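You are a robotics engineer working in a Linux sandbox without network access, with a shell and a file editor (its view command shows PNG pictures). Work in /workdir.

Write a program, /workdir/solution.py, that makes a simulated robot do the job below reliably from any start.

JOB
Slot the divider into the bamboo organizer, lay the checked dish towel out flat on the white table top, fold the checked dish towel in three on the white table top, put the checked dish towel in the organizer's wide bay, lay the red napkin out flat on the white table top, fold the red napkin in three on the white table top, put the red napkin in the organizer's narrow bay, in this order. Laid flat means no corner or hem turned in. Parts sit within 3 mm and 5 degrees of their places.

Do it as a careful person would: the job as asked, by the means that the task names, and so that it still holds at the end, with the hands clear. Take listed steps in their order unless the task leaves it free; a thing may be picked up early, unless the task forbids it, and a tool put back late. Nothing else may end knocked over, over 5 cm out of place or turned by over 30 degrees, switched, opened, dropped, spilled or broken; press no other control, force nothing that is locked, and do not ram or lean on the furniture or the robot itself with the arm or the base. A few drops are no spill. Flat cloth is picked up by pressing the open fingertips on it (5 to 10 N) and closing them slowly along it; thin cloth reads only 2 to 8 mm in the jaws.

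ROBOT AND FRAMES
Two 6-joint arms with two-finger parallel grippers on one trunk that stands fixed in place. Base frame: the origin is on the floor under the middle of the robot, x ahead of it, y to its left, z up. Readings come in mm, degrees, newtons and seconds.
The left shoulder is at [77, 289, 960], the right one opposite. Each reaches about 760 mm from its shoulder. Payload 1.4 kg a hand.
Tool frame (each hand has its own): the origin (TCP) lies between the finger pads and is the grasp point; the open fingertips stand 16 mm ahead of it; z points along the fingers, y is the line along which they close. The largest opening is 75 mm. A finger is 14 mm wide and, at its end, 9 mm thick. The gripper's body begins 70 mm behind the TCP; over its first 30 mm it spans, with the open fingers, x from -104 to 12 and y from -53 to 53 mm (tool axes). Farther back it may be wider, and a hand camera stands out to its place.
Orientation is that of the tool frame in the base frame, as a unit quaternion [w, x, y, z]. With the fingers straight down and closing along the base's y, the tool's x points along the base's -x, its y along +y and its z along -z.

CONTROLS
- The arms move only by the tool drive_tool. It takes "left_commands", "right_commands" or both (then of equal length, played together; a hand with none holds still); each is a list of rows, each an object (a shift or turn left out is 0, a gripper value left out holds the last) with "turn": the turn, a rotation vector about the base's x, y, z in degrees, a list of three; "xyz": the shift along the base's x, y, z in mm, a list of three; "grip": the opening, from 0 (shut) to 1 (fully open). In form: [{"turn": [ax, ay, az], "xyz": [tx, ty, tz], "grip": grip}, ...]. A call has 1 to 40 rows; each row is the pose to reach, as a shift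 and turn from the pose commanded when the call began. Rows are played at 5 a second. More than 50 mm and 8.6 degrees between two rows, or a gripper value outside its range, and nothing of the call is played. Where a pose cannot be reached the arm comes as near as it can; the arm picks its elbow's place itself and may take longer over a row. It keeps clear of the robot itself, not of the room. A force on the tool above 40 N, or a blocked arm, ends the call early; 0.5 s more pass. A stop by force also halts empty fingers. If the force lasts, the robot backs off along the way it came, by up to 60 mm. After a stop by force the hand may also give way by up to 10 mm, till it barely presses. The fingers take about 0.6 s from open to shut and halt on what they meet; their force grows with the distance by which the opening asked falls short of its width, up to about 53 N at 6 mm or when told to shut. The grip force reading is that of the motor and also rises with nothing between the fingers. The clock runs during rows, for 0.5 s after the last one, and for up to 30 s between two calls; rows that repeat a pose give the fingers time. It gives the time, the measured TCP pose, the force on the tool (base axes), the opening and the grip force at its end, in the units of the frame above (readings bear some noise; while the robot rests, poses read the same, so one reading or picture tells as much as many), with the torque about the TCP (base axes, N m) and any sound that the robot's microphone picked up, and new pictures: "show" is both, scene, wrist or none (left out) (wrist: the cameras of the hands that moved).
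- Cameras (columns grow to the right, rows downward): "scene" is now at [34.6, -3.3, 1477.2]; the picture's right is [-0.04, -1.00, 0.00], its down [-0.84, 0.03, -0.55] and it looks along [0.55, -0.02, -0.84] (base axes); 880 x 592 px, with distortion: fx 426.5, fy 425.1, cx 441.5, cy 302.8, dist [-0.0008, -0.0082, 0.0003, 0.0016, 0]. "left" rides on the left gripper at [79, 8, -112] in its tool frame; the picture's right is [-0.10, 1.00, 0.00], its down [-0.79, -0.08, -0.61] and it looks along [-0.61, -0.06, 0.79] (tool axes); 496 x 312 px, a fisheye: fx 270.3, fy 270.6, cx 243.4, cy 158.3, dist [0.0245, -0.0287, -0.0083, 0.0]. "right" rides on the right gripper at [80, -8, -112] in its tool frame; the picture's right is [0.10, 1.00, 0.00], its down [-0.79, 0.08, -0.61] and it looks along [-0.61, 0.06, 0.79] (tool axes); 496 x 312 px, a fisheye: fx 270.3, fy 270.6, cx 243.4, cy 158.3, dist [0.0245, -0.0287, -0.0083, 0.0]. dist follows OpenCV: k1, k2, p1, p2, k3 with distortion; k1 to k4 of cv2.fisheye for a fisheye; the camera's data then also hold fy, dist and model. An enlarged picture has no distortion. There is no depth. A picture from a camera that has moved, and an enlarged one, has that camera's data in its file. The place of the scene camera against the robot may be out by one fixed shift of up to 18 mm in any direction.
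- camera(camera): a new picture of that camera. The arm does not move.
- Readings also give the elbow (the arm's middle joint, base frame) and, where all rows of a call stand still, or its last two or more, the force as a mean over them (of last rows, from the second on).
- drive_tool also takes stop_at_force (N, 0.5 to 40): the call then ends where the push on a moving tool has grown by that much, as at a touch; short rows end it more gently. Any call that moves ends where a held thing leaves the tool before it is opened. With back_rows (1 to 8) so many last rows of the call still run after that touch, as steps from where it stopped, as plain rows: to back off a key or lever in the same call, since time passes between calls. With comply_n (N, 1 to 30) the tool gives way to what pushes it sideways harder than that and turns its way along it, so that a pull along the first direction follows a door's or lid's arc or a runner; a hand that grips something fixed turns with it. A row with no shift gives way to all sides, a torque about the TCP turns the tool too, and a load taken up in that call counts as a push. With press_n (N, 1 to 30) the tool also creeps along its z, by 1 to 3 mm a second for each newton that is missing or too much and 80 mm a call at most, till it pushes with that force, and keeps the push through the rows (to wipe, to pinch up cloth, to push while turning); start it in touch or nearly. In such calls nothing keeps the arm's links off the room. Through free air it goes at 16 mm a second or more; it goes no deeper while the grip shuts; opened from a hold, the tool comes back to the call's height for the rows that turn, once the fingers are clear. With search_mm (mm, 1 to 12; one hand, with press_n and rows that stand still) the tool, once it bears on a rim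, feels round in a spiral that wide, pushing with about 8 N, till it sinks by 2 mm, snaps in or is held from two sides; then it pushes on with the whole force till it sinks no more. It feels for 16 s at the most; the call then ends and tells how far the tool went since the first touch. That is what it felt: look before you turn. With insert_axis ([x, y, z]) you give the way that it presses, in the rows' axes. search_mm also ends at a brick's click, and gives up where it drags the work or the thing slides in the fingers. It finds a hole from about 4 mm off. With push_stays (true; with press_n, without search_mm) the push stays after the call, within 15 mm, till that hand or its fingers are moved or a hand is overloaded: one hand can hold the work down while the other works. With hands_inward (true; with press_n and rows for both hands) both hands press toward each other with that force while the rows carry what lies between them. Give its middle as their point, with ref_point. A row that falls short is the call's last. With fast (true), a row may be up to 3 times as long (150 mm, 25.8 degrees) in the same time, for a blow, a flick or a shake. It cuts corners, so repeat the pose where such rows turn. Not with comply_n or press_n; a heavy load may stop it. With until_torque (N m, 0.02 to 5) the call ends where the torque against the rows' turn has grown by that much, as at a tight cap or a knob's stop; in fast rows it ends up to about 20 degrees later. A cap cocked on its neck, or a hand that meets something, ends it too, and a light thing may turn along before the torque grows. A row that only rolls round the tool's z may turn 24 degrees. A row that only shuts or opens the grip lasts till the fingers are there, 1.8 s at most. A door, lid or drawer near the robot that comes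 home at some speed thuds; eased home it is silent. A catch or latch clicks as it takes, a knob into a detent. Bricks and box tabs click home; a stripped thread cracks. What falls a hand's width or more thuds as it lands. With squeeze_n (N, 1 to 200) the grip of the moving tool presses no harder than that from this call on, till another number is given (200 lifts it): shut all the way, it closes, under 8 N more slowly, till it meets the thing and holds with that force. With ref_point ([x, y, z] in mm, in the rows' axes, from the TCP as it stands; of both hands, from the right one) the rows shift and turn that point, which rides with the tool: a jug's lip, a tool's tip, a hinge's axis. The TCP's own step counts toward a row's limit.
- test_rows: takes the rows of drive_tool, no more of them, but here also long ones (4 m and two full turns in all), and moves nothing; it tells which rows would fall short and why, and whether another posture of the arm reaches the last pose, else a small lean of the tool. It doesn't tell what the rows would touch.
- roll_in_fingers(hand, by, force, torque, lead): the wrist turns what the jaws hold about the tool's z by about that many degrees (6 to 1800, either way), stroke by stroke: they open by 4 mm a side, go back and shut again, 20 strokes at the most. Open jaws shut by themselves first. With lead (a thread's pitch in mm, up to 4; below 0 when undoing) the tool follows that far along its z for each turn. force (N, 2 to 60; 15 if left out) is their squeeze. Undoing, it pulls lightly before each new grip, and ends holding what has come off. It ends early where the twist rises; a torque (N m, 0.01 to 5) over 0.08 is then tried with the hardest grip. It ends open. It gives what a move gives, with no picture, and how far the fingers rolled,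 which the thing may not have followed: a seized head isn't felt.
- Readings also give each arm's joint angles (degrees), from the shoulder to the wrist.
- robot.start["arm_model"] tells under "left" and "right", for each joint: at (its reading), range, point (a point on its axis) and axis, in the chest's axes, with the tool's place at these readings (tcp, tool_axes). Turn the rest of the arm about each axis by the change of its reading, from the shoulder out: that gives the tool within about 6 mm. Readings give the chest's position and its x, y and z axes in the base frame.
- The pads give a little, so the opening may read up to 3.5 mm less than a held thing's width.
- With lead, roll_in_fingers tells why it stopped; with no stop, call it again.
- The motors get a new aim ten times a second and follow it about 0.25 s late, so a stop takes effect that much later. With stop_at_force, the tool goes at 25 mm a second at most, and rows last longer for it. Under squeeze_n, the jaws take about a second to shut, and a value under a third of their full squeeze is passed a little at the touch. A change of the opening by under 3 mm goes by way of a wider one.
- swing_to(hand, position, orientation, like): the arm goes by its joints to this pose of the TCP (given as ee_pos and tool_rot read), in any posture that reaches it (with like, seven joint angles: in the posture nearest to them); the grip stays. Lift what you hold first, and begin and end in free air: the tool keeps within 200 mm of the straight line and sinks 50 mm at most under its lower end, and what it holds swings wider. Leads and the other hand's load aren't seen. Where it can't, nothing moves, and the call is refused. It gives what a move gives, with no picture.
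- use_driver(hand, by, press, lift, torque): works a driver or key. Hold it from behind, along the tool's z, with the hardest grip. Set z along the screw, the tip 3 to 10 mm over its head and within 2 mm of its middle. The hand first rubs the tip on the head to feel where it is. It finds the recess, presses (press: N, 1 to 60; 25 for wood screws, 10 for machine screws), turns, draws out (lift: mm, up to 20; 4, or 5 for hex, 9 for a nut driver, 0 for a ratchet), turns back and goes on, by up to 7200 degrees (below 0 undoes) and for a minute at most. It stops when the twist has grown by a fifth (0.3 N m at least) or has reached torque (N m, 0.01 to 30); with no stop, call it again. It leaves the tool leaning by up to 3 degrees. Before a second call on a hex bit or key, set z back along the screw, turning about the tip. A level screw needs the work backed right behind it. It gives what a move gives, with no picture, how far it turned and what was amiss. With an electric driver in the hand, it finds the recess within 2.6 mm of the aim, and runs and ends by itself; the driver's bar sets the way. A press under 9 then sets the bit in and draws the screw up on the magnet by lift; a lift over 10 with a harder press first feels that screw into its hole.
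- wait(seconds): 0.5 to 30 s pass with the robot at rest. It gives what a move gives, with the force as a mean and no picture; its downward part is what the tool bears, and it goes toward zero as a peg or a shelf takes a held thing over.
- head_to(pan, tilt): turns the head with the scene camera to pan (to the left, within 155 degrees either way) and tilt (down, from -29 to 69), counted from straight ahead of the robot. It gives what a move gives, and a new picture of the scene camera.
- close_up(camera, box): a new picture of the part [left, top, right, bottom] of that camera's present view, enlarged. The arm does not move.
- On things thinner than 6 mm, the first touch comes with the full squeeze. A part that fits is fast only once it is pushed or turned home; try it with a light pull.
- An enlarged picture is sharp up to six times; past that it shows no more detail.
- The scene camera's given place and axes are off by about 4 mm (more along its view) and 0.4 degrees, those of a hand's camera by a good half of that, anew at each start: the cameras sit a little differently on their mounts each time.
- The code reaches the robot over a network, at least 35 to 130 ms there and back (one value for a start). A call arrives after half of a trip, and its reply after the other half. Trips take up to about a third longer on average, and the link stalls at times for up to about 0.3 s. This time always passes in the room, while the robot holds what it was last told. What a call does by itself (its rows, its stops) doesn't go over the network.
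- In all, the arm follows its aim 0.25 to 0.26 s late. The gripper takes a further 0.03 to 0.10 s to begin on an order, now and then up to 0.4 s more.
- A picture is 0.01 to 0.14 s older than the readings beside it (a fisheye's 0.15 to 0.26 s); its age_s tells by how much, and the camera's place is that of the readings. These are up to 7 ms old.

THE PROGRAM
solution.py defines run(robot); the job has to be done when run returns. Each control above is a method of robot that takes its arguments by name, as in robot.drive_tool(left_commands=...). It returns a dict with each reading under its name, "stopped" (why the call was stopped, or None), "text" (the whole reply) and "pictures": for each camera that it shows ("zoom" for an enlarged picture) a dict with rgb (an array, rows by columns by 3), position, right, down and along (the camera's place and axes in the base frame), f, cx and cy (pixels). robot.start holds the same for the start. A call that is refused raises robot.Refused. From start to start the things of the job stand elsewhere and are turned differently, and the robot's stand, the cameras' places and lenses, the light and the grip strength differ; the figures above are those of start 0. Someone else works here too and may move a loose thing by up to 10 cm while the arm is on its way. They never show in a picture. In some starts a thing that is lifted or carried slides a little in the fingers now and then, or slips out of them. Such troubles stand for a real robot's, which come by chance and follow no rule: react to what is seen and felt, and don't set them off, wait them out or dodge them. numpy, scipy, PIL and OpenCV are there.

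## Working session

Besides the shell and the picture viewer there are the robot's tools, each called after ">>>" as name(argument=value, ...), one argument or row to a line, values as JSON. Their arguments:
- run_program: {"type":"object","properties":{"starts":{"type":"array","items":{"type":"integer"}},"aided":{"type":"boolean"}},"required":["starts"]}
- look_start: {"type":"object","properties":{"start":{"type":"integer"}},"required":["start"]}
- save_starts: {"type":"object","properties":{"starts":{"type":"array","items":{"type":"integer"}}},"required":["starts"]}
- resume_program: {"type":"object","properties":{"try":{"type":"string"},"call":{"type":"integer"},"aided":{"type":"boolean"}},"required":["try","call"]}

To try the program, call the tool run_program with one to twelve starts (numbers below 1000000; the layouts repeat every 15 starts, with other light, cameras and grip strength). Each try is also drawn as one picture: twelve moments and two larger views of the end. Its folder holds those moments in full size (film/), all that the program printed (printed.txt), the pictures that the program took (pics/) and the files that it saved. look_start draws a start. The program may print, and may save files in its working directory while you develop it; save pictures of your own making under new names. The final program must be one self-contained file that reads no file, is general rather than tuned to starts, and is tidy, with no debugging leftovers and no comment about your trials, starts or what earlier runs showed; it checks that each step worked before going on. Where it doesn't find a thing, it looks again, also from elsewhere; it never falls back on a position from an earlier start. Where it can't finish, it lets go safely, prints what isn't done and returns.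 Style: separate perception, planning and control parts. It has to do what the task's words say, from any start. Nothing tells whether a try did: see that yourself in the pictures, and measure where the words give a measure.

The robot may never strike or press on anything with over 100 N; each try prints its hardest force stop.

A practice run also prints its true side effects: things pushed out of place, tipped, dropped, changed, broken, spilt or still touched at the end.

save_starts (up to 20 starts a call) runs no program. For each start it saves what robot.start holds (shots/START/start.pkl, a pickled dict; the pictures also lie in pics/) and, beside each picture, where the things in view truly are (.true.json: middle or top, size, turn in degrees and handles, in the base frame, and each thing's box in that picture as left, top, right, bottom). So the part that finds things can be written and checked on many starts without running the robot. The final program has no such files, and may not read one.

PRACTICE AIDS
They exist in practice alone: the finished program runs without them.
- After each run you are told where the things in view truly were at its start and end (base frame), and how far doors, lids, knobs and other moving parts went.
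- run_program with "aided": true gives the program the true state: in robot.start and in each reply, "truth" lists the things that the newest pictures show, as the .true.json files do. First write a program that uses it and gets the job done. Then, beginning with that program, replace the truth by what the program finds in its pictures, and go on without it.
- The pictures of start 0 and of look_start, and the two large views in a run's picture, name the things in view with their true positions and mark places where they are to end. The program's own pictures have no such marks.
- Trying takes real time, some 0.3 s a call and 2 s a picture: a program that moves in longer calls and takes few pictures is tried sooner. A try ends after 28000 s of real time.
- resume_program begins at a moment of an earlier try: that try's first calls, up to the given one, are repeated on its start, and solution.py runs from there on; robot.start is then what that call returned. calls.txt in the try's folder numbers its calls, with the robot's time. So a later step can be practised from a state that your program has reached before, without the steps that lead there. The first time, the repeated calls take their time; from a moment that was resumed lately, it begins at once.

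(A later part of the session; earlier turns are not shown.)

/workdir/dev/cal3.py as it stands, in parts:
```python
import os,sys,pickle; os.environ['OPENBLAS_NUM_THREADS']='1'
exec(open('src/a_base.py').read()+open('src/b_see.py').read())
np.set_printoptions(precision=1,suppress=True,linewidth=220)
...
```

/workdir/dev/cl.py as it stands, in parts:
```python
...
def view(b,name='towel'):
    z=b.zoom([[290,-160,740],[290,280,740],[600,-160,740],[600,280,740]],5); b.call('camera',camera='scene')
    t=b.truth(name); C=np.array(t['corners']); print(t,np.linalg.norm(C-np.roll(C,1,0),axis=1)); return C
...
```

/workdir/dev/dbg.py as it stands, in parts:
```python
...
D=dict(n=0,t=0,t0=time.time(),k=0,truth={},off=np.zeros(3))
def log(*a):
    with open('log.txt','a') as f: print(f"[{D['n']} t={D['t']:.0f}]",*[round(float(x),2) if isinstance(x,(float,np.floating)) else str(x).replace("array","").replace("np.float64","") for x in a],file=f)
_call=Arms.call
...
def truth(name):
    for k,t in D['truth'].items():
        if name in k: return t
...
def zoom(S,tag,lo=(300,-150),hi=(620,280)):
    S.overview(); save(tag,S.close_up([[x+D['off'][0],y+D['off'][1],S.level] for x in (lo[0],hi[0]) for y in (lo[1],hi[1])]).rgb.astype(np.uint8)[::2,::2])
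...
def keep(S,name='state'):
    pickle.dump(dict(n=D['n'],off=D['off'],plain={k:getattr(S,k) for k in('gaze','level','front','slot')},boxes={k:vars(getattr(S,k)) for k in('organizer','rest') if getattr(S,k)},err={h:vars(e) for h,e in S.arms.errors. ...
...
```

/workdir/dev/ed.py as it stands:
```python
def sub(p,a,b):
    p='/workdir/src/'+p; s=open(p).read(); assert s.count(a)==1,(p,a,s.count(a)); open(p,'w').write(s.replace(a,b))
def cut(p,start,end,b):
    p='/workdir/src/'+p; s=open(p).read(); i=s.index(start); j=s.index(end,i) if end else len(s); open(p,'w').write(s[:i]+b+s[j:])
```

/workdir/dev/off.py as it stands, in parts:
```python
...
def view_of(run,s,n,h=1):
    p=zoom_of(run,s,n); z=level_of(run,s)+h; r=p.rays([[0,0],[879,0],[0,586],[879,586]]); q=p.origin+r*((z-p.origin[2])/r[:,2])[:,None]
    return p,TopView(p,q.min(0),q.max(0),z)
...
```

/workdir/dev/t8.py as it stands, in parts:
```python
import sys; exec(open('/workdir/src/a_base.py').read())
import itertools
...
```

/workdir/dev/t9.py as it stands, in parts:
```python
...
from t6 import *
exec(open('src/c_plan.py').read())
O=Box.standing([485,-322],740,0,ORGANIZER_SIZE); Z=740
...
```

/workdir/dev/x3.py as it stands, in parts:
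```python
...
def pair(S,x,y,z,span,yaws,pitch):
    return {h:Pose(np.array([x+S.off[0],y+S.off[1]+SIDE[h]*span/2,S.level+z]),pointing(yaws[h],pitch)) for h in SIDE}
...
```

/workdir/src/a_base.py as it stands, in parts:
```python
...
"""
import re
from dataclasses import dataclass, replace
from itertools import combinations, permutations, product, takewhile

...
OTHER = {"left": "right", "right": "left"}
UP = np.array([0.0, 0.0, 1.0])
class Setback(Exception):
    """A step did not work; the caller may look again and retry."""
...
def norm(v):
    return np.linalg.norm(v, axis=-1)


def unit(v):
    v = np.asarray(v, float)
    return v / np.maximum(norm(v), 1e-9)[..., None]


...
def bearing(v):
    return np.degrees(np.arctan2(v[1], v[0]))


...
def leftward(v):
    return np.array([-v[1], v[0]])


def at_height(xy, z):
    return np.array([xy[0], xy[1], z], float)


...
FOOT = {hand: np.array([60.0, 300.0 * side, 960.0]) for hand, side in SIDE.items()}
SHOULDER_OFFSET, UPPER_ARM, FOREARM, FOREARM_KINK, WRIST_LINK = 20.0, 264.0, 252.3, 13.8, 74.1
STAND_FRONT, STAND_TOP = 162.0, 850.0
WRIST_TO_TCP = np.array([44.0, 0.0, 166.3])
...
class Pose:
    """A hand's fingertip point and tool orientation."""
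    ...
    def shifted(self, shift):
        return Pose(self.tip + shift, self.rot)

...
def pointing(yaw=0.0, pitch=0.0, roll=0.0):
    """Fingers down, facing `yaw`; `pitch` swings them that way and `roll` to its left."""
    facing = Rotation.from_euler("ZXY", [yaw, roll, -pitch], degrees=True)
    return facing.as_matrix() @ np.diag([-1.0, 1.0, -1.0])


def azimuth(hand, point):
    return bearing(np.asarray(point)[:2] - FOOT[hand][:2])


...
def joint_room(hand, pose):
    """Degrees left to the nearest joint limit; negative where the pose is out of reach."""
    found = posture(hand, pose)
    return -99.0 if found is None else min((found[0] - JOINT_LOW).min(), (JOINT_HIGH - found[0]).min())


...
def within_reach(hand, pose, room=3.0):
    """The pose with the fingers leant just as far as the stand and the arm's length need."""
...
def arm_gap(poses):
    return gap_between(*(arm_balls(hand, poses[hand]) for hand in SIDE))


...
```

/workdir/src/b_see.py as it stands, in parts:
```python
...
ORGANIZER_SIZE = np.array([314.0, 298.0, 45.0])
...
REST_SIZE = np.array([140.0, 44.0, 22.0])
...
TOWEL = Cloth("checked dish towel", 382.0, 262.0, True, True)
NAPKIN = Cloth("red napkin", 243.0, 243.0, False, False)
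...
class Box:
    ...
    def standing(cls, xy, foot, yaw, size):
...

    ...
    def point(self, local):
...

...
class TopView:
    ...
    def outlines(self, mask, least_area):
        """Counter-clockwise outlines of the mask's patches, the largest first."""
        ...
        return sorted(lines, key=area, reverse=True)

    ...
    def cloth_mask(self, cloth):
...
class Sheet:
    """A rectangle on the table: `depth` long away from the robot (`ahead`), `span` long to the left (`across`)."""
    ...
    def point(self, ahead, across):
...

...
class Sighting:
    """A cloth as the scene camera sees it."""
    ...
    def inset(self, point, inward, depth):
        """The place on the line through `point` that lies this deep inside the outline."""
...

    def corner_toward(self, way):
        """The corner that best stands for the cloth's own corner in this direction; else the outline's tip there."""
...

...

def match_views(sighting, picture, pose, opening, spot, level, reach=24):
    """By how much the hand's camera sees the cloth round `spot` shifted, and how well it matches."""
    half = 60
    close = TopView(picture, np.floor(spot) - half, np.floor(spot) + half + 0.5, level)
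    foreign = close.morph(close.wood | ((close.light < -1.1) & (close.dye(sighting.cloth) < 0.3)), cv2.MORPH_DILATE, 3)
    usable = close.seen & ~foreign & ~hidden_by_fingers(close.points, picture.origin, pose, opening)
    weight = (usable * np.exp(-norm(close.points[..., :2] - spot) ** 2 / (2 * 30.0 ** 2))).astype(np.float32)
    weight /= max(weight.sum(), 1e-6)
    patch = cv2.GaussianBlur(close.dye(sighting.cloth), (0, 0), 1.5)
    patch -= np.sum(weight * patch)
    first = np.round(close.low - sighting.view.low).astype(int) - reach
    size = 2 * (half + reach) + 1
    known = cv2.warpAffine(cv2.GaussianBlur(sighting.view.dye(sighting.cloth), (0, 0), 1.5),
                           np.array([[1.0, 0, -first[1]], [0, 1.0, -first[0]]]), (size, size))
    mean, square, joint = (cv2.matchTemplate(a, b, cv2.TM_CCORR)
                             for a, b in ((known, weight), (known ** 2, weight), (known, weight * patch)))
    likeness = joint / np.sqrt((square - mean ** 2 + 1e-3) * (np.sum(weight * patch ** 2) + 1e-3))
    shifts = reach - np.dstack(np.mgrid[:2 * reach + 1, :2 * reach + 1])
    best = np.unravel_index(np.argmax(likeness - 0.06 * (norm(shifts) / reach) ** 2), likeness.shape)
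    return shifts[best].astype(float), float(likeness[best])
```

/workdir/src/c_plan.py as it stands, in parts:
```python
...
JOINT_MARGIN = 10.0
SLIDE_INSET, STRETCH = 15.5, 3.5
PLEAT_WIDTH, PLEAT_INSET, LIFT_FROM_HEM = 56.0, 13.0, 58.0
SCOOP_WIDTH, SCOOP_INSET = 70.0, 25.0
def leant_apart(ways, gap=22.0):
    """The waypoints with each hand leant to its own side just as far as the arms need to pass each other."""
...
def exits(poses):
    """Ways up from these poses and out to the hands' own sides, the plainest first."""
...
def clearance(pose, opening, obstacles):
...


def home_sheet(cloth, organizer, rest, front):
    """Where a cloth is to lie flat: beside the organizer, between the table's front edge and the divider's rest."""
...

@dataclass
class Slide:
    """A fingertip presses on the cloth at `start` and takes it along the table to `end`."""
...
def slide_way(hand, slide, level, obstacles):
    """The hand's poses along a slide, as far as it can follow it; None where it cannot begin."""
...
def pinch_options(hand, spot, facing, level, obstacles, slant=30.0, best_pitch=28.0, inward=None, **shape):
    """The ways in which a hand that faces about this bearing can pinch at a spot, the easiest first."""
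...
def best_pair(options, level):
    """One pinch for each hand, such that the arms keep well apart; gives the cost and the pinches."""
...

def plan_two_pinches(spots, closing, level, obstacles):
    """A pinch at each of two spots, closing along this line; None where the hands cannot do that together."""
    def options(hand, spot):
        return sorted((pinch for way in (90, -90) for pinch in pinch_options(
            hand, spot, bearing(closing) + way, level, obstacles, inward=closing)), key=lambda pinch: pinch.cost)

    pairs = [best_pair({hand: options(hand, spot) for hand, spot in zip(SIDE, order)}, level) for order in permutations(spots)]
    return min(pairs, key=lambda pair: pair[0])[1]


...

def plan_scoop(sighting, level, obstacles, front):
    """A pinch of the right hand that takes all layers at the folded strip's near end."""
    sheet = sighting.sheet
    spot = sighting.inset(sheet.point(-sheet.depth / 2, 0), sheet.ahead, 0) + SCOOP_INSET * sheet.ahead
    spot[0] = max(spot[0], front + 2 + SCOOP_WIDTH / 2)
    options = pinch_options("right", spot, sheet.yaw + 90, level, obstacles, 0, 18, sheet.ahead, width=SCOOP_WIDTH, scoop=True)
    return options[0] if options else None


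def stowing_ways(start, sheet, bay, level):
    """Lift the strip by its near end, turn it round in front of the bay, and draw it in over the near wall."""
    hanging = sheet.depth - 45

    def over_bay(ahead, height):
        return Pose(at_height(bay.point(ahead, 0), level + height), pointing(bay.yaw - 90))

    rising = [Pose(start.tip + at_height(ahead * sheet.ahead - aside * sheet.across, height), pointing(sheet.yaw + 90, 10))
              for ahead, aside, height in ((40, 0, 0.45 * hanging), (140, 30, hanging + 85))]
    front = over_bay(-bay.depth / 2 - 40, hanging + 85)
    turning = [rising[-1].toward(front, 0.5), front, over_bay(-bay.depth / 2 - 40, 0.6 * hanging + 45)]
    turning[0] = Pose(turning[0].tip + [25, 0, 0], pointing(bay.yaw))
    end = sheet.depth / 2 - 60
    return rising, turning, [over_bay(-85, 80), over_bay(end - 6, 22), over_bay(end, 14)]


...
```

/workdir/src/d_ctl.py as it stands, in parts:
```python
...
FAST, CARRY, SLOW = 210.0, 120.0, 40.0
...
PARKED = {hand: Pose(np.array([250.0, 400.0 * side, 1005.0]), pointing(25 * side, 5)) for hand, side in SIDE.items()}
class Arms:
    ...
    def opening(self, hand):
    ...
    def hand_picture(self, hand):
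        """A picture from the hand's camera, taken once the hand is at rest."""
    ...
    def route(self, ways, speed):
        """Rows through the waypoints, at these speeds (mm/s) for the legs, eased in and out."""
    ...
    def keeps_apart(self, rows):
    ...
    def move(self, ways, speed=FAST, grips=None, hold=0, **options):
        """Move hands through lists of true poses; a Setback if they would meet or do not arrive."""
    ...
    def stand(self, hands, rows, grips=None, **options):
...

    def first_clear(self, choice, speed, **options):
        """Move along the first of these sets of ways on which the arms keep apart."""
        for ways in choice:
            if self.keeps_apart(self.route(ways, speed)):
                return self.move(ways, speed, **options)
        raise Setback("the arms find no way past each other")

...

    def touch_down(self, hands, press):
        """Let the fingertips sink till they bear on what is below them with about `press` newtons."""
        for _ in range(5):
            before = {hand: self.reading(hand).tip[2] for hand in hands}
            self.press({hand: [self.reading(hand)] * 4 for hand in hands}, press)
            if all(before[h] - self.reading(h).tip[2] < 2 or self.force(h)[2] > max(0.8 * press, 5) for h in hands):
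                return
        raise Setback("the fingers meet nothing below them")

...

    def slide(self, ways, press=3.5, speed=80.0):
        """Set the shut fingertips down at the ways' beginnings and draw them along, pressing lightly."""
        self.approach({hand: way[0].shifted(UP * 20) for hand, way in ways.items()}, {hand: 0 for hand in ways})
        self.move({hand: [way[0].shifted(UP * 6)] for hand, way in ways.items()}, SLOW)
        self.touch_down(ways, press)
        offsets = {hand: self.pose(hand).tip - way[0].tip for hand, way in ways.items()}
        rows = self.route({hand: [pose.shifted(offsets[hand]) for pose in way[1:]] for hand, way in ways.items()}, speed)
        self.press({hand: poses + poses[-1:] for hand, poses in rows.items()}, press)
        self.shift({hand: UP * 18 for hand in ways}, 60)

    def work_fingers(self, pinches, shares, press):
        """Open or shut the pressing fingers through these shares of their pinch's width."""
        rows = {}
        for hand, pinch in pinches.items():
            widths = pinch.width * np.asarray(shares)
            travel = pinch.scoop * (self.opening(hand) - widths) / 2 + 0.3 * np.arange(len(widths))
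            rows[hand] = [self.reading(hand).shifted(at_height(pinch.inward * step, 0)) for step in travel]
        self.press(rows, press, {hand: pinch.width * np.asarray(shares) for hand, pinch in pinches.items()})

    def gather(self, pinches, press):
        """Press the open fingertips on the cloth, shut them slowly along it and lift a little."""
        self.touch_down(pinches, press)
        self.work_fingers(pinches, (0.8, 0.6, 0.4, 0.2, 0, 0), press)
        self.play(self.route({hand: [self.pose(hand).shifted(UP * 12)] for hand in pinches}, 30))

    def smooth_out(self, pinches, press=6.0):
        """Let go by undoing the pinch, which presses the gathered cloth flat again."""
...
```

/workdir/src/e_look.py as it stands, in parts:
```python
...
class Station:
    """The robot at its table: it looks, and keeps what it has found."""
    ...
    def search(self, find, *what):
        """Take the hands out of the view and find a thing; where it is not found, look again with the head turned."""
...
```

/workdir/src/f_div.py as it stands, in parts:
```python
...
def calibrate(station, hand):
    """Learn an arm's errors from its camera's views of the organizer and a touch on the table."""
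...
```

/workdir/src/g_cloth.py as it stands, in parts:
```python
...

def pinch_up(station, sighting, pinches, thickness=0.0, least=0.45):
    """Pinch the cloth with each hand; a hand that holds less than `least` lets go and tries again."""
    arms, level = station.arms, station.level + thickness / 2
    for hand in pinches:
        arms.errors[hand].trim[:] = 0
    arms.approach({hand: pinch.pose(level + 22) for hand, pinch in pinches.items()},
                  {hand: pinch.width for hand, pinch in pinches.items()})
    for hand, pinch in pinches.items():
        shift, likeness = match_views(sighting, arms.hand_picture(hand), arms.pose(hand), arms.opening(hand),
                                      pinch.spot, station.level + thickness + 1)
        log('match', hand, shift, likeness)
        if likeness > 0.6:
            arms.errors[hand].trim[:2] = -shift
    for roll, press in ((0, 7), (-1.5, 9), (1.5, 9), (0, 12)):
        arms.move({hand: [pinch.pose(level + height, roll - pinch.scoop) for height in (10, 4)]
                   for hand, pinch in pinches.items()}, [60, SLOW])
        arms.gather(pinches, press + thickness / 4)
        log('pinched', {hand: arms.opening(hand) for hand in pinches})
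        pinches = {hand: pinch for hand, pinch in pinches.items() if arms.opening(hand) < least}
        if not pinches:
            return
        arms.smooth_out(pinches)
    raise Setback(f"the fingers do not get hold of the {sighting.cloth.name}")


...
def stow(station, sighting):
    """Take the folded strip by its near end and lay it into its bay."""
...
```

```bash
cd /workdir; grep -h survey runs/037*/log.txt | awk '{printf "%s ",$NF}'; python3 - <<'E'
exec(open('dev/ed.py').read())
sub('a_base.py',"STAND_FRONT, STAND_TOP = 162.0, 850.0","STAND_FRONT, STAND_TOP = 172.0, 850.0")
sub('b_see.py','''def match_views(sighting, picture, pose, opening, spot, level, reach=24):
    """By how much the hand's camera sees the cloth round `spot` shifted, and how well it matches."""
    half = 60
''','''def match_views(sighting, picture, pose, opening, level, reach=18):
    """By how much the hand's camera sees the cloth round the fingertips shifted, and how well it matches."""
    spot, half = pose.tip[:2], 60 if sighting.cloth.checked else 100
''')
sub('b_see.py',"/ (2 * 30.0 ** 2))","/ (half ** 2 / 2))")
cut('c_plan.py',"@dataclass\nclass Slide","@dataclass\nclass Pinch",'''def slide_way(hand, places, level, obstacles):
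    """The hand's poses with its fingertips at these places, for as far as it can follow them."""
    def fits(pose):
        return (joint_room(hand, pose) >= JOINT_MARGIN and pose.rot[2, 2] < -np.cos(np.radians(37))
                and clearance(pose, 0, obstacles) > 5)

    def pose_at(place, twist):
        pose = within_reach(hand, Pose(at_height(place, level), pointing(azimuth(hand, place) + twist, 12)), JOINT_MARGIN + 2)
        return pose.shifted(at_height(HEEL * unit(pose.rot[:2, 2]), 0))

    return max((list(takewhile(fits, (pose_at(place, twist) for place in places))) for twist in (0, 45, -45, 90, -90)), key=len)


def side_by_side(ways):
    """The ways brought to one length and leant apart; None where the arms cannot follow them together."""
    count = max(len(way) for way in ways.values())
    ways = leant_apart({hand: way + way[-1:] * (count - len(way)) for hand, way in ways.items()}, 30)
    apart = len(ways) == 1 or all(arm_gap(dict(zip(ways, poses))) > 25 for poses in zip(*ways.values()))
    return ways if apart and all(joint_room(hand, pose) > JOINT_MARGIN / 2 for hand in ways for pose in ways[hand]) else None


def spans(corners):
    return norm(corners[:, None] - corners)


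def disorder(corners, goal):
    """How far four corners are from lying spread out at those of the goal."""
    return np.clip(spans(goal) - spans(corners), 0, None).sum() / 2 + 0.4 * norm(corners - goal).sum()


def dragged(corners, shifts, goal):
    """Where the corners come to lie when some are shifted and draw the others after them."""
    corners, lengths = corners.copy(), spans(goal)
    for _ in range(8):
        for i, shift in shifts.items():
            corners[i] += shift / 8
        for i, j in permutations(range(4), 2):
            if i not in shifts and norm(corners[i] - corners[j]) > lengths[i, j]:
                corners[i] = corners[j] + unit(corners[i] - corners[j]) * lengths[i, j]
    return corners


def plan_slides(sighting, home, level, obstacles, front, tried):
    """The ways on which fingertips draw one or two corners home so as to spread the cloth most, or None.

    `tried` counts how often each choice of corners has been used in vain.
    """
    outward = [unit(ahead * home.ahead + across * home.across) for ahead, across in Sheet.SIGNS]
    corners = [sighting.corner_toward(way) for way in outward]
    points, goal, ways = np.array([corner.point for corner in corners]), home.corners(), {}
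    for hand, i in product(SIDE, range(4)):
        start = sighting.inset(corners[i].point, -corners[i].outward, SLIDE_INSET)
        end = goal[i] + np.sqrt(2) * (STRETCH - SLIDE_INSET) * outward[i]
        if start[0] > front + 8:
            ways[hand, i] = slide_way(hand, np.linspace(start, end, 11), level, obstacles)

    def worth(keys):
        shifts = {i: (goal[i] - points[i]) * (len(ways[hand, i]) - 1) / 10 for hand, i in keys}
        doubt = sum(max(corners[i].flaw - 1.2, 0) * min(norm(shift), 100) / 2 for i, shift in shifts.items())
        strain = np.mean([norm(ways[key][0].tip - FOOT[key[0]]) for key in keys]) / 150
        return (4 * len(keys) - disorder(dragged(points, shifts, goal), goal) - doubt - strain
                - 15 * tried[frozenset(shifts)])

    singles = [key for key in ways if ways[key]]
    pairs = [(a, b) for a, b in combinations(singles, 2) if a[0] != b[0] and norm(points[a[1]] - points[b[1]]) > 100]
    for keys in sorted([(key,) for key in singles] + pairs, key=worth, reverse=True):
        chosen = side_by_side({key[0]: ways[key] for key in keys})
        if chosen:
            tried[frozenset(i for _, i in keys)] += 1
            return chosen
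    return None


def plan_edge_hang(sighting, level, obstacles, front, depth):
    """Ways on which fingertips push the cloth's near part this far over the table's edge and draw it back, or None."""
    sheet, ways = sighting.sheet, {}
    for hand, side in SIDE.items():
        start = sighting.inset(sheet.point(depth - sheet.depth / 2, side * sheet.span / 2), -side * sheet.across, 20)
        start -= 15 * side * sheet.across
        out = np.linspace(start, [front + 18, start[1]], 6)
        way = slide_way(hand, out, level, obstacles)
        if len(way) < len(out):
            return None
        ways[hand] = way + way[-2::-1]
    return side_by_side(ways)


''')
sub('c_plan.py',"SLIDE_INSET, STRETCH = 15.5, 3.5","SLIDE_INSET, STRETCH, HEEL = 15.5, 4.5, 5.0")
sub('c_plan.py',"PLEAT_WIDTH, PLEAT_INSET, LIFT_FROM_HEM = 56.0, 13.0, 58.0","PLEAT_WIDTH, PLEAT_INSET = 56.0, 13.0")
sub('a_base.py',"import re\n","import re\nfrom collections import Counter\n")
cut('c_plan.py',"def plan_two_pinches","def plan_scoop",'''def plan_hem_pull(sighting, side, home, level, obstacles):
    """A pinch at the middle of the hem on this side, and the way on which it lifts that and draws it home; or None."""
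    sheet = sighting.sheet
    outward = side[0] * sheet.ahead + side[1] * sheet.across
    spot = sighting.inset(sheet.point(side[0] * sheet.depth / 2, side[1] * sheet.span / 2), -outward, PLEAT_INSET + 3)
    place = home.point(side[0] * (home.depth / 2 - PLEAT_INSET), side[1] * (home.span / 2 - PLEAT_INSET))
    for pinch in sorted((pinch for hand, way in product(SIDE, (0, 180)) for pinch in pinch_options(
            hand, spot, bearing(outward) + way, level, obstacles, 15, inward=leftward(outward))), key=lambda pinch: pinch.cost):
        way = [pinch.pose(level + up).shifted(at_height(share * (place - spot), 0)) for share, up in ((0.25, 80), (0.9, 45), (1, 8))]
        if joint_room(pinch.hand, way[-1]) > JOINT_MARGIN and clearance(way[-1], pinch.width, obstacles) > 3:
            return pinch, way
    return None


def plan_crease_hold(sighting, level, obstacles):
    """Pinches at both ends of the crease a third of the way in from the cloth's left hem, or None."""
    sheet = sighting.sheet
    spots = [sighting.inset(sheet.point(end * sheet.depth / 2, sheet.span / 6), -end * sheet.ahead, PLEAT_INSET) for end in (-1, 1)]
    pairs = [best_pair({hand: pinch_options(hand, spot, sheet.yaw, level, obstacles) for hand, spot in zip(SIDE, order)}, level)
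             for order in permutations(spots)]
    return min(pairs, key=lambda pair: pair[0])[1]


def fold_arc(panel):
    """Places (to the left, up) through which the held crease goes over onto the right hem, laying three layers."""
    free = panel - PLEAT_WIDTH / 2
    return [(-12.0, 30.0), (-0.68 * free, free + 3), (-free - 2, free + 13), (-1.5 * free, free + 2),
            (-1.9 * free, 0.2 * free + 24), (-2 * free - 2, 15.0)]


def carrying(pinches, way, places, level):
    """The hands' ways with the cloth taut between them, through places (along `way`, up) counted from the pinches."""
    middle = np.mean([pinch.spot for pinch in pinches.values()], axis=0)
    return leant_apart({hand: [pinch.pose(level + up).shifted(at_height(along * way + 2 * unit(pinch.spot - middle), 0))
                               for along, up in places] for hand, pinch in pinches.items()})


''')
cut('d_ctl.py',"    def first_clear","    def touch_down",'''    def get_there(self, hands, choice, speed, **options):
        """Move along the first ways in `choice(hands)` on which the arms keep apart; else one hand after the other."""
        for group in [hands] + [[hand] for hand in hands if len(hands) > 1]:
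            ways = next((ways for ways in choice(group) if self.keeps_apart(self.route(ways, speed))), None)
            if ways:
                self.move(ways, speed, **options)
                if group != hands:
                    self.get_there([OTHER[group[0]]], choice, speed, **options)
                return
        raise Setback("the arms find no way past each other")

    def approach(self, goals, grips):
        """Come down on these poses from above."""
        def choice(hands):
            return ({hand: ways[hand][::-1] + [goals[hand]] for hand in hands} for ways in exits({h: goals[h] for h in hands}))

        self.get_there(list(goals), choice, [FAST, CARRY, CARRY], grips=grips, hold=1)

    def park(self):
        """Rise and draw back out of the scene camera's view."""
        def choice(hands):
            poses = {hand: self.pose(hand) for hand in hands}
            high = all(pose.tip[2] > PARKED[hand].tip[2] - 100 for hand, pose in poses.items())
            return ({hand: ways[hand] + [PARKED[hand]] for hand in hands}
                    for ways in [{hand: [pose, pose] for hand, pose in poses.items()}] * high + list(exits(poses)))

        away = [hand for hand in SIDE if norm(self.pose(hand).tip - PARKED[hand].tip) > 40]
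        if away:
            self.get_there(away, choice, [CARRY, FAST, FAST])

''')
cut('d_ctl.py',"    def slide(self","    def work_fingers",'''    def slide(self, ways, press, speed=80.0):
        """Draw the fingertips, which rest at the ways' beginnings, along them with a light push."""
        offsets = {hand: self.pose(hand).tip - way[0].tip for hand, way in ways.items()}
        rows = self.route({hand: [pose.shifted(offsets[hand]) for pose in way[1:]] for hand, way in ways.items()}, speed)
        self.press({hand: poses + poses[-1:] * 2 for hand, poses in rows.items()}, press)
        self.shift({hand: UP * 18 for hand in ways}, 60)

''')
sub('d_ctl.py','''        """Press the open fingertips on the cloth, shut them slowly along it and lift a little."""
        self.touch_down(pinches, press)
''','''        """Shut the open fingertips slowly along the cloth that they press on, and lift a little."""
''')
cut('g_cloth.py',"def pinch_up","def stow",'''def set_down(station, goals, press):
    """Lower the fingertips from just above these poses till they press on the cloth."""
    station.arms.move({hand: [goal.shifted(UP * height) for height in (12, 6)] for hand, goal in goals.items()}, [60, SLOW])
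    station.arms.touch_down(goals, press)


def land(station, sighting, goals, grips, press, thickness=1.0):
    """Set fingertips on the cloth, see through the hands' cameras where they truly are, and mend that."""
    arms = station.arms
    for hand in goals:
        arms.errors[hand].trim[:] = 0
    arms.approach({hand: goal.shifted(UP * 22) for hand, goal in goals.items()}, grips)
    set_down(station, goals, press)
    for hand in goals:
        pose, trim = arms.pose(hand), arms.errors[hand].trim
        sunk = station.level + thickness / 2 + 7 * abs(pose.rot[2, 0]) - pose.tip[2]
        trim[2] = np.clip(sunk, -8, 8)
        shift, likeness = match_views(sighting, arms.hand_picture(hand), arms.pose(hand), arms.opening(hand),
                                      station.level + thickness)
        log('match', hand, shift, likeness, 'z', sunk, 'off', pose.tip[:2] - shift - goals[hand].tip[:2])
        if likeness < 0.45:
            raise Setback(f"the {sighting.cloth.name} is not where it was seen")
        if likeness > 0.75 and sunk > -12:
            trim[:2] = -shift
    astray = {hand: goal for hand, goal in goals.items() if norm((arms.pose(hand).tip - goal.tip)[:2]) > 4}
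    if astray:
        arms.shift({hand: UP * 14 for hand in astray}, 60)
        set_down(station, astray, press)
        log('again', {hand: (arms.pose(hand).tip - goal.tip)[:2] for hand, goal in astray.items()})


def slide_cloth(station, sighting, ways, press=3.5):
    """Take the cloth along the table under the shut fingertips."""
    if ways is None:
        raise Setback(f"the {sighting.cloth.name} is out of reach")
    log('slide', {hand: (way[0].tip[:2] - D['off'][:2], way[len(way) // 2 if way[0] is way[-1] else -1].tip[:2] - D['off'][:2]) for hand, way in ways.items()})
    land(station, sighting, {hand: way[0] for hand, way in ways.items()}, dict.fromkeys(ways, 0), press)
    station.arms.slide(ways, press)


def pinch_up(station, sighting, pinches, thickness=1.0, least=0.45):
    """Pinch the cloth with each hand; a hand that holds less than `least` lets go and tries again."""
    arms = station.arms
    for attempt, (roll, press) in enumerate(((0, 7), (-1.5, 9), (1.5, 9), (0, 12))):
        goals = {hand: pinch.pose(station.level + thickness / 2, roll - pinch.scoop) for hand, pinch in pinches.items()}
        press += thickness / 4
        if attempt:
            set_down(station, goals, press)
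        else:
            land(station, sighting, goals, {hand: pinch.width for hand, pinch in pinches.items()}, press, thickness)
        arms.gather(pinches, press)
        log('pinched', {hand: arms.opening(hand) for hand in pinches})
        pinches = {hand: pinch for hand, pinch in pinches.items() if arms.opening(hand) < least}
        if not pinches:
            return
        arms.smooth_out(pinches)
    raise Setback(f"the fingers do not get hold of the {sighting.cloth.name}")


def pull_hem(station, sighting, side):
    """Lift a hem by its middle and draw it out to its place, which opens the folds behind it."""
    plan = plan_hem_pull(sighting, side, station.home(sighting.cloth), station.level, station.obstacles)
    if plan is None:
        raise Setback(f"the hem of the {sighting.cloth.name} is out of reach")
    pinch, way = plan
    log('pull', side, pinch.hand, pinch.spot - D['off'][:2], pinch.yaw, pinch.pitch)
    pinch_up(station, sighting, {pinch.hand: pinch})
    station.arms.move({pinch.hand: way}, 80)
    station.arms.smooth_out({pinch.hand: pinch})


def flatten(station, cloth):
    """Draw the corners out till the cloth lies flat in its place; gives it as last seen.

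    Where that gains nothing, its near part is let hang over the table's edge, so that what is turned in falls open.
    """
    tried, best, idle, remedies = Counter(), 0.0, 0, 0
    for attempt in range(16):
        sighting, home = station.search(station.find_cloth, cloth), station.home(cloth)
        slack, placed = sighting.slack(), norm(sighting.sheet.corners() - home.corners()).max() < 25
        if slack < 5.5 + attempt / 4 and placed:
            return sighting
        idle = 0 if sighting.cover > best + 0.015 else idle + 1
        best = max(best, sighting.cover)
        if not idle:
            tried.clear()
        if slack > 10 and (idle > 1 or (idle and placed)):
            log('edge')
            slide_cloth(station, sighting, plan_edge_hang(sighting, station.level, station.obstacles, station.front,
                                                          (95, 125)[remedies % 2]))
            best, remedies = 0.0, remedies + 1
        else:
            slide_cloth(station, sighting, plan_slides(sighting, home, station.level, station.obstacles, station.front, tried))
    raise Setback(f"the {cloth.name} does not lie flat")


def fold_in_three(station, sighting):
    """Lift the flat cloth by the crease after its left third and lay that on the right hem."""
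    arms, sheet = station.arms, sighting.sheet
    pinches = plan_crease_hold(sighting, station.level, station.obstacles)
    if pinches is None:
        raise Setback(f"the hands cannot reach both ends of the {sighting.cloth.name}'s crease")
    log('fold', {h: (p.spot - D['off'][:2], round(p.yaw), p.pitch) for h, p in pinches.items()})
    pinch_up(station, sighting, pinches)
    arc = fold_arc(sheet.span / 3)
    arms.move(carrying(pinches, sheet.across, arc[:3], station.level), 70, hold=1)
    arms.move(carrying(pinches, sheet.across, arc[3:], station.level), 70, hold=1)
    arms.stand(SIDE, 2, dict.fromkeys(SIDE, 20))
    arms.move(carrying(pinches, sheet.across, arc[-1] + np.array([(-30, 0), (-34, 35)]), station.level), 60)


''')
E
cat > dev/y6.py <<'E'
def ready(robot):
    S=Station(robot); S.search(S.survey); calibrate(S,'right'); calibrate(S,'left'); d,S.rest=S.search(S.find_divider); return S
@guarded
def run(robot):
    S=ready(robot); A=S.arms; keep(S,'s0')
    for cloth in (TOWEL,NAPKIN):
        seen=flatten(S,cloth); keep(S,'flat'+cloth.name[0]); fold_in_three(S,seen); seen=S.search(S.find_cloth,cloth,6); keep(S,'fold'+cloth.name[0])
        stow(S,seen); A.park(); zoom(S,'done',(320,-480),(680,-160)); log(truth(cloth.name)); keep(S,'in'+cloth.name[0])
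E
dev/mk.sh dbg.py y6.py; cat > dev/t35.py <<'E'
exec(open('/workdir/dev/off.py').read())
import time
for run,s,n,c in (('037',1,47,TOWEL),('037',1,55,TOWEL),('037',1,63,TOWEL),('037',1,98,TOWEL),('037',26,89,TOWEL),('037',1,110,NAPKIN),('037',1,119,NAPKIN),('037',56,123,NAPKIN),('037',28,205,NAPKIN),('037',1,152,NAPKIN),('037',26,136,TOWEL),('037',26,209,NAPKIN)):
    L=open(f'/workdir/runs/{run}_start{s}/log.txt').readline(); o=np.array(L.split('[')[2].split(']')[0].split(),float); z=740+o[2]
    org=Box.standing([485+o[0],-322+o[1]],z,0,ORGANIZER_SIZE); rest=Box.standing([660+o[0],0],z,90,REST_SIZE)
    p,v=view_of(run,s,n); S=Sighting(c,v,v.outlines(v.cloth_mask(c),1500)[0]); home=home_sheet(c,org,rest,295+o[0]); t=time.time()
    w=plan_slides(S,home,z,[org,rest],295+o[0],Counter()); e=plan_edge_hang(S,z,[org,rest],295+o[0],95); P=plan_hem_pull(S,(0,1),home,z,[org,rest]); F=plan_crease_hold(S,z,[org,rest])
    print(s,n,{h[0]:((k[0].tip-o)[:2].round(),(k[-1].tip-o)[:2].round()) for h,k in w.items()},bool(e),P and (P[0].hand,round(P[0].yaw),P[0].pitch),F and [(round(p.yaw),int(p.pitch)) for p in F.values()],round(time.time()-t,1))
E
python3 dev/t35.py | sed 's/array//g; s/np.float64//g; s/\.//g'
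```

```text
296.22 295.53 296.1 296.52 294.09 296.45 294.54 292.47 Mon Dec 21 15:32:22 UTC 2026
1 47 {'l': (([503, 149]), ([576, 238])), 'r': (([425, -28]), ([ 335, -118]))} True ('left', 289, (260)) None 10
1 55 {'l': (([489, 206]), ([576, 238])), 'r': (([550, -74]), ([ 571, -116]))} True ('left', 272, (260)) [(32, 32), (-13, 32)] 08
1 63 {'l': (([320, -94]), ([ 334, -125])), 'r': (([546, -86]), ([ 571, -116]))} True ('left', 87, (260)) [(-3, 32), (-18, 32)] 08
1 98 {'l': (([ 330, -108]), ([ 334, -125])), 'r': (([556, -97]), ([ 571, -116]))} True ('left', 271, (260)) [(-14, 26), (16, 26)] 07
26 89 {'l': (([510, 236]), ([576, 238])), 'r': (([ 503, -105]), ([ 576, -119]))} True ('left', 270, (260)) [(-30, 20), (-30, 2)] 05
1 110 {'l': (([443, 304]), ([334, -21]))} False ('left', 297, (260)) None 06
1 119 {'l': (([555, 120]), ([557,  52])), 'r': (([439, 176]), ([327, -13]))} True ('left', 76, (260)) None 08
56 123 {'l': (([440, 327]), ([336, 202])), 'r': (([435, 111]), ([331, -12]))} False ('left', 70, (260)) None 06
28 205 {'l': (([548, 197]), ([557, 203])), 'r': (([548,  -7]), ([554, -12]))} True ('left', 270, (260)) [(0, 14), (0, 26)] 07
1 152 {'l': (([514, 206]), ([557, 203])), 'r': (([503,   5]), ([553, -12]))} True ('left', 271, (260)) [(31, 38), (16, 32)] 09
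26 136 {'l': (([338,  31]), ([336, 238])), 'r': (([575,  30]), ([575, 115]))} False ('left', 268, (260)) [(-17, 32), (-2, 32)] 07
26 209 {'l': (([554,  66]), ([553, 209])), 'r': (([333,  55]), ([330, 209]))} False ('left', 273, (260)) [(3, 20), (3, 32)] 08
```

```bash
cd /workdir && ls && wc -l src/*.py dev/*.py && cat dev/mk.sh && cat dev/y6.py && cat dev/dbg.py
```

```text
__pycache__
dev
pics
runs
shots
solution.py
src
src_old1
start0
   231 src/a_base.py
   506 src/b_see.py
   290 src/c_plan.py
   198 src/d_ctl.py
   133 src/e_look.py
   115 src/f_div.py
   132 src/g_cloth.py
    23 dev/an1.py
    11 dev/an2.py
    13 dev/an3.py
    63 dev/cal.py
    39 dev/cal2.py
    37 dev/cal3.py
    26 dev/cal4.py
    12 dev/cal5.py
    25 dev/cal6.py
     4 dev/cal7.py
    18 dev/cl.py
    84 dev/ctl.py
    82 dev/dbg.py
    30 dev/divreach.py
    32 dev/e1.py
    26 dev/e2.py
    23 dev/e3.py
    37 dev/e4.py
    29 dev/e5.py
    79 dev/e6.py
    23 dev/e7.py
     4 dev/ed.py
    36 dev/kin.py
   112 dev/lib.py
    24 dev/off.py
     6 dev/pl.py
    16 dev/sh.py
    10 dev/sheet.py
    11 dev/t1.py
    10 dev/t10.py
    23 dev/t11.py
    15 dev/t12.py
    18 dev/t13.py
    11 dev/t14.py
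    20 dev/t2.py
     7 dev/t20.py
    10 dev/t21.py
    14 dev/t22.py
    14 dev/t3.py
     7 dev/t30.py
     7 dev/t31.py
    17 dev/t32.py
     7 dev/t33.py
     8 dev/t34.py
     8 dev/t35.py
    24 dev/t4.py
    11 dev/t5.py
    27 dev/t6.py
    18 dev/t7.py
    22 dev/t8.py
    15 dev/t9.py
    70 dev/x1.py
    30 dev/x10.py
    27 dev/x11.py
    72 dev/x12.py
   127 dev/x2.py
   122 dev/x3.py
    34 dev/x4.py
    15 dev/x5.py
    74 dev/x6.py
    86 dev/x7.py
    14 dev/x8.py
    10 dev/x9.py
     4 dev/y1.py
     6 dev/y2.py
    12 dev/y3.py
    38 dev/y4.py
    44 dev/y5.py
     8 dev/y6.py
    13 dev/zc.py
  3659 total
#!/bin/bash
# solution.py = src parts + the given dev files
cd /workdir; cat src/[a-z]_*.py > solution.py; for f in "$@"; do cat dev/$f >> solution.py; done; python3 -m py_compile solution.py && date
def ready(robot):
    S=Station(robot); S.search(S.survey); calibrate(S,'right'); calibrate(S,'left'); d,S.rest=S.search(S.find_divider); return S
@guarded
def run(robot):
    S=ready(robot); A=S.arms; keep(S,'s0')
    for cloth in (TOWEL,NAPKIN):
        seen=flatten(S,cloth); keep(S,'flat'+cloth.name[0]); fold_in_three(S,seen); seen=S.search(S.find_cloth,cloth,6); keep(S,'fold'+cloth.name[0])
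        stow(S,seen); A.park(); zoom(S,'done',(320,-480),(680,-160)); log(truth(cloth.name)); keep(S,'in'+cloth.name[0])


# ---- dev hooks
import os,time,pickle,traceback
from PIL import Image
np.set_printoptions(precision=1,suppress=True,linewidth=220)
START=int(re.search(r'start(\d+)',os.getcwd()).group(1)) if re.search(r'start(\d+)',os.getcwd()) else 0
D=dict(n=0,t=0,t0=time.time(),k=0,truth={},off=np.zeros(3))
def log(*a):
    with open('log.txt','a') as f: print(f"[{D['n']} t={D['t']:.0f}]",*[round(float(x),2) if isinstance(x,(float,np.floating)) else str(x).replace("array","").replace("np.float64","") for x in a],file=f)
_call=Arms.call
def call(self,control,**a):
    r=_call(self,control,**a); D['n']+=1; D['t']=self.state['time']; D['arms']=self
    for t in r.get('truth',[]) or []: D['truth'][t['name']]=t
    if control=='drive_tool':
        for l in r['text'].split('\n'):
            if not any(k in l for k in ('time:','_ee_pos','_tool_rot','wrist_force','ft_torque','_opening','finger_force','joint angles','_elbow','chest','head pan','mean force','joints allow','stops so far','truth','picture','as was asked')): log('   !',l[:170])
    return r
Arms.call=call
_si=Setback.__init__
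def _init(self,*a): Exception.__init__(self,*a); log('SETBACK',*a)
Setback.__init__=_init
def truth(name):
    for k,t in D['truth'].items():
        if name in k: return t
def save(tag,im):
    D['k']+=1; Image.fromarray(np.ascontiguousarray(im)).save(f"d{D['k']:03d}_{D['n']}_{tag}.jpg",quality=88)
def top_rgb(pic,v):
    px=pic.project(v.points).astype(np.float32); return cv2.remap(pic.rgb,px[...,0],px[...,1],cv2.INTER_LINEAR).astype(np.uint8)[::-1,::-1].copy()
def draw(pic,s,marks=()):
    v=s.view; im=top_rgb(pic,v); H,W=im.shape[:2]; P=lambda p:(int(round(W-1-(p[1]-v.low[1]))),int(round(H-1-(p[0]-v.low[0]))))
    for p in s.line[::4]: cv2.circle(im,P(p),0,(0,255,0),-1)
    for c in s.corners:
        cv2.circle(im,P(c.point),3,(255,0,255),1); cv2.putText(im,f'{c.flaw:.1f}',P(c.point+c.outward*14+[0,10]),0,0.4,(255,0,0),1)
    return im
def over(pic,boxes,tag):
    im=pic.rgb.astype(np.uint8).copy()
    for b in boxes:
        c=b.corners()
        for i,j in Box.EDGES:
            for p in pic.project(np.linspace(c[i],c[j],2+int(norm(c[i]-c[j])/6))): cv2.circle(im,(int(round(p[0])),int(round(p[1]))),0,(0,255,0),-1)
    save(tag,im)
_find=Station.find_cloth
def find_cloth(self,cloth,*a):
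    s=_find(self,cloth,*a); save('look'+cloth.name[0],draw(self.picture,s)); t=truth(cloth.name); h=s.sheet; o=D['off'][:2]
    log('look',cloth.name[:3],'cover',s.cover,'c',h.centre-o,np.array([h.depth,h.span]),'yaw',h.yaw,'slack',s.slack(),'fold',s.fold_error(),'| true',*([np.array(t['corners']).astype(int).tolist(),t['top_z']] if t else [])); return s
Station.find_cloth=find_cloth
_survey=Station.survey
def survey(self):
    _survey(self); t=truth('bamboo org'); D['off']=self.organizer.centre-(t['centre'] if t else [485,-322,762])-[0,0,0.5]; log('survey',D['off'],self.slot,self.front-D['off'][0])
Station.survey=survey
_fd=fit_divider
def fit_divider(picture,guess,gate):
    b,ag=_fd(picture,guess,gate); over(picture,[b],'div'); t=truth('divider') or {}
    log('divider fit',(b.centre-guess.centre),ag,'meas',b.centre-D['off'],b.yaw,np.degrees(b.rot[2,0]),'true',t.get('centre'),t.get('yaw'),t.get('foot_top_z')); return b,ag
_fa=fit_arm_errors
def fit_arm_errors(e,v,t,o):
    _fa(e,v,t,o)
    if t: log('cal',e.hand,e.values)
def tlog(S,tag):
    S.overview(); log(tag,*[(np.array(t['centre'],int),int(t['yaw']),t['tilt'],np.array(t['foot_top_z'],int)) for t in (truth('divider'),truth('slotted') if tag[:4] in 'open clos lift' else truth('bamboo org')) if t],S.arms.force('right'),S.arms.opening('right'))
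def snap(arms,hand,tag):
    save(tag+hand[0],arms.call('camera',camera=hand)['pictures'][hand]['rgb'][20:230,90:400])
def zoom(S,tag,lo=(300,-150),hi=(620,280)):
    S.overview(); save(tag,S.close_up([[x+D['off'][0],y+D['off'][1],S.level] for x in (lo[0],hi[0]) for y in (lo[1],hi[1])]).rgb.astype(np.uint8)[::2,::2])
def guarded(f):
    def run(robot):
        try: f(robot)
        except Exception: log(traceback.format_exc()[-900:]); print('EXC')
        log('end real',time.time()-D['t0'])
    return run
def keep(S,name='state'):
    pickle.dump(dict(n=D['n'],off=D['off'],plain={k:getattr(S,k) for k in('gaze','level','front','slot')},boxes={k:vars(getattr(S,k)) for k in('organizer','rest') if getattr(S,k)},err={h:vars(e) for h,e in S.arms.errors.items()}),open(name+'.pkl','wb')); log('keep',name)
def restore(robot,f):
    S=Station(robot); d=pickle.load(open(f,'rb')); vars(S).update(d['plain']); vars(S).update({k:Box(**v) for k,v in d['boxes'].items()}); D['off']=d['off']
    for h,e in d['err'].items(): vars(S.arms.errors[h]).update(e)
    return S
def variant():
    import fcntl
    with open('/workdir/dev/queue.txt','r+') as f:
        fcntl.flock(f,fcntl.LOCK_EX); L=f.read().strip().split('\n'); f.seek(0); f.truncate(); f.write('\n'.join(L[1:]))
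    log(L[0]); return eval('dict('+L[0]+')')
```

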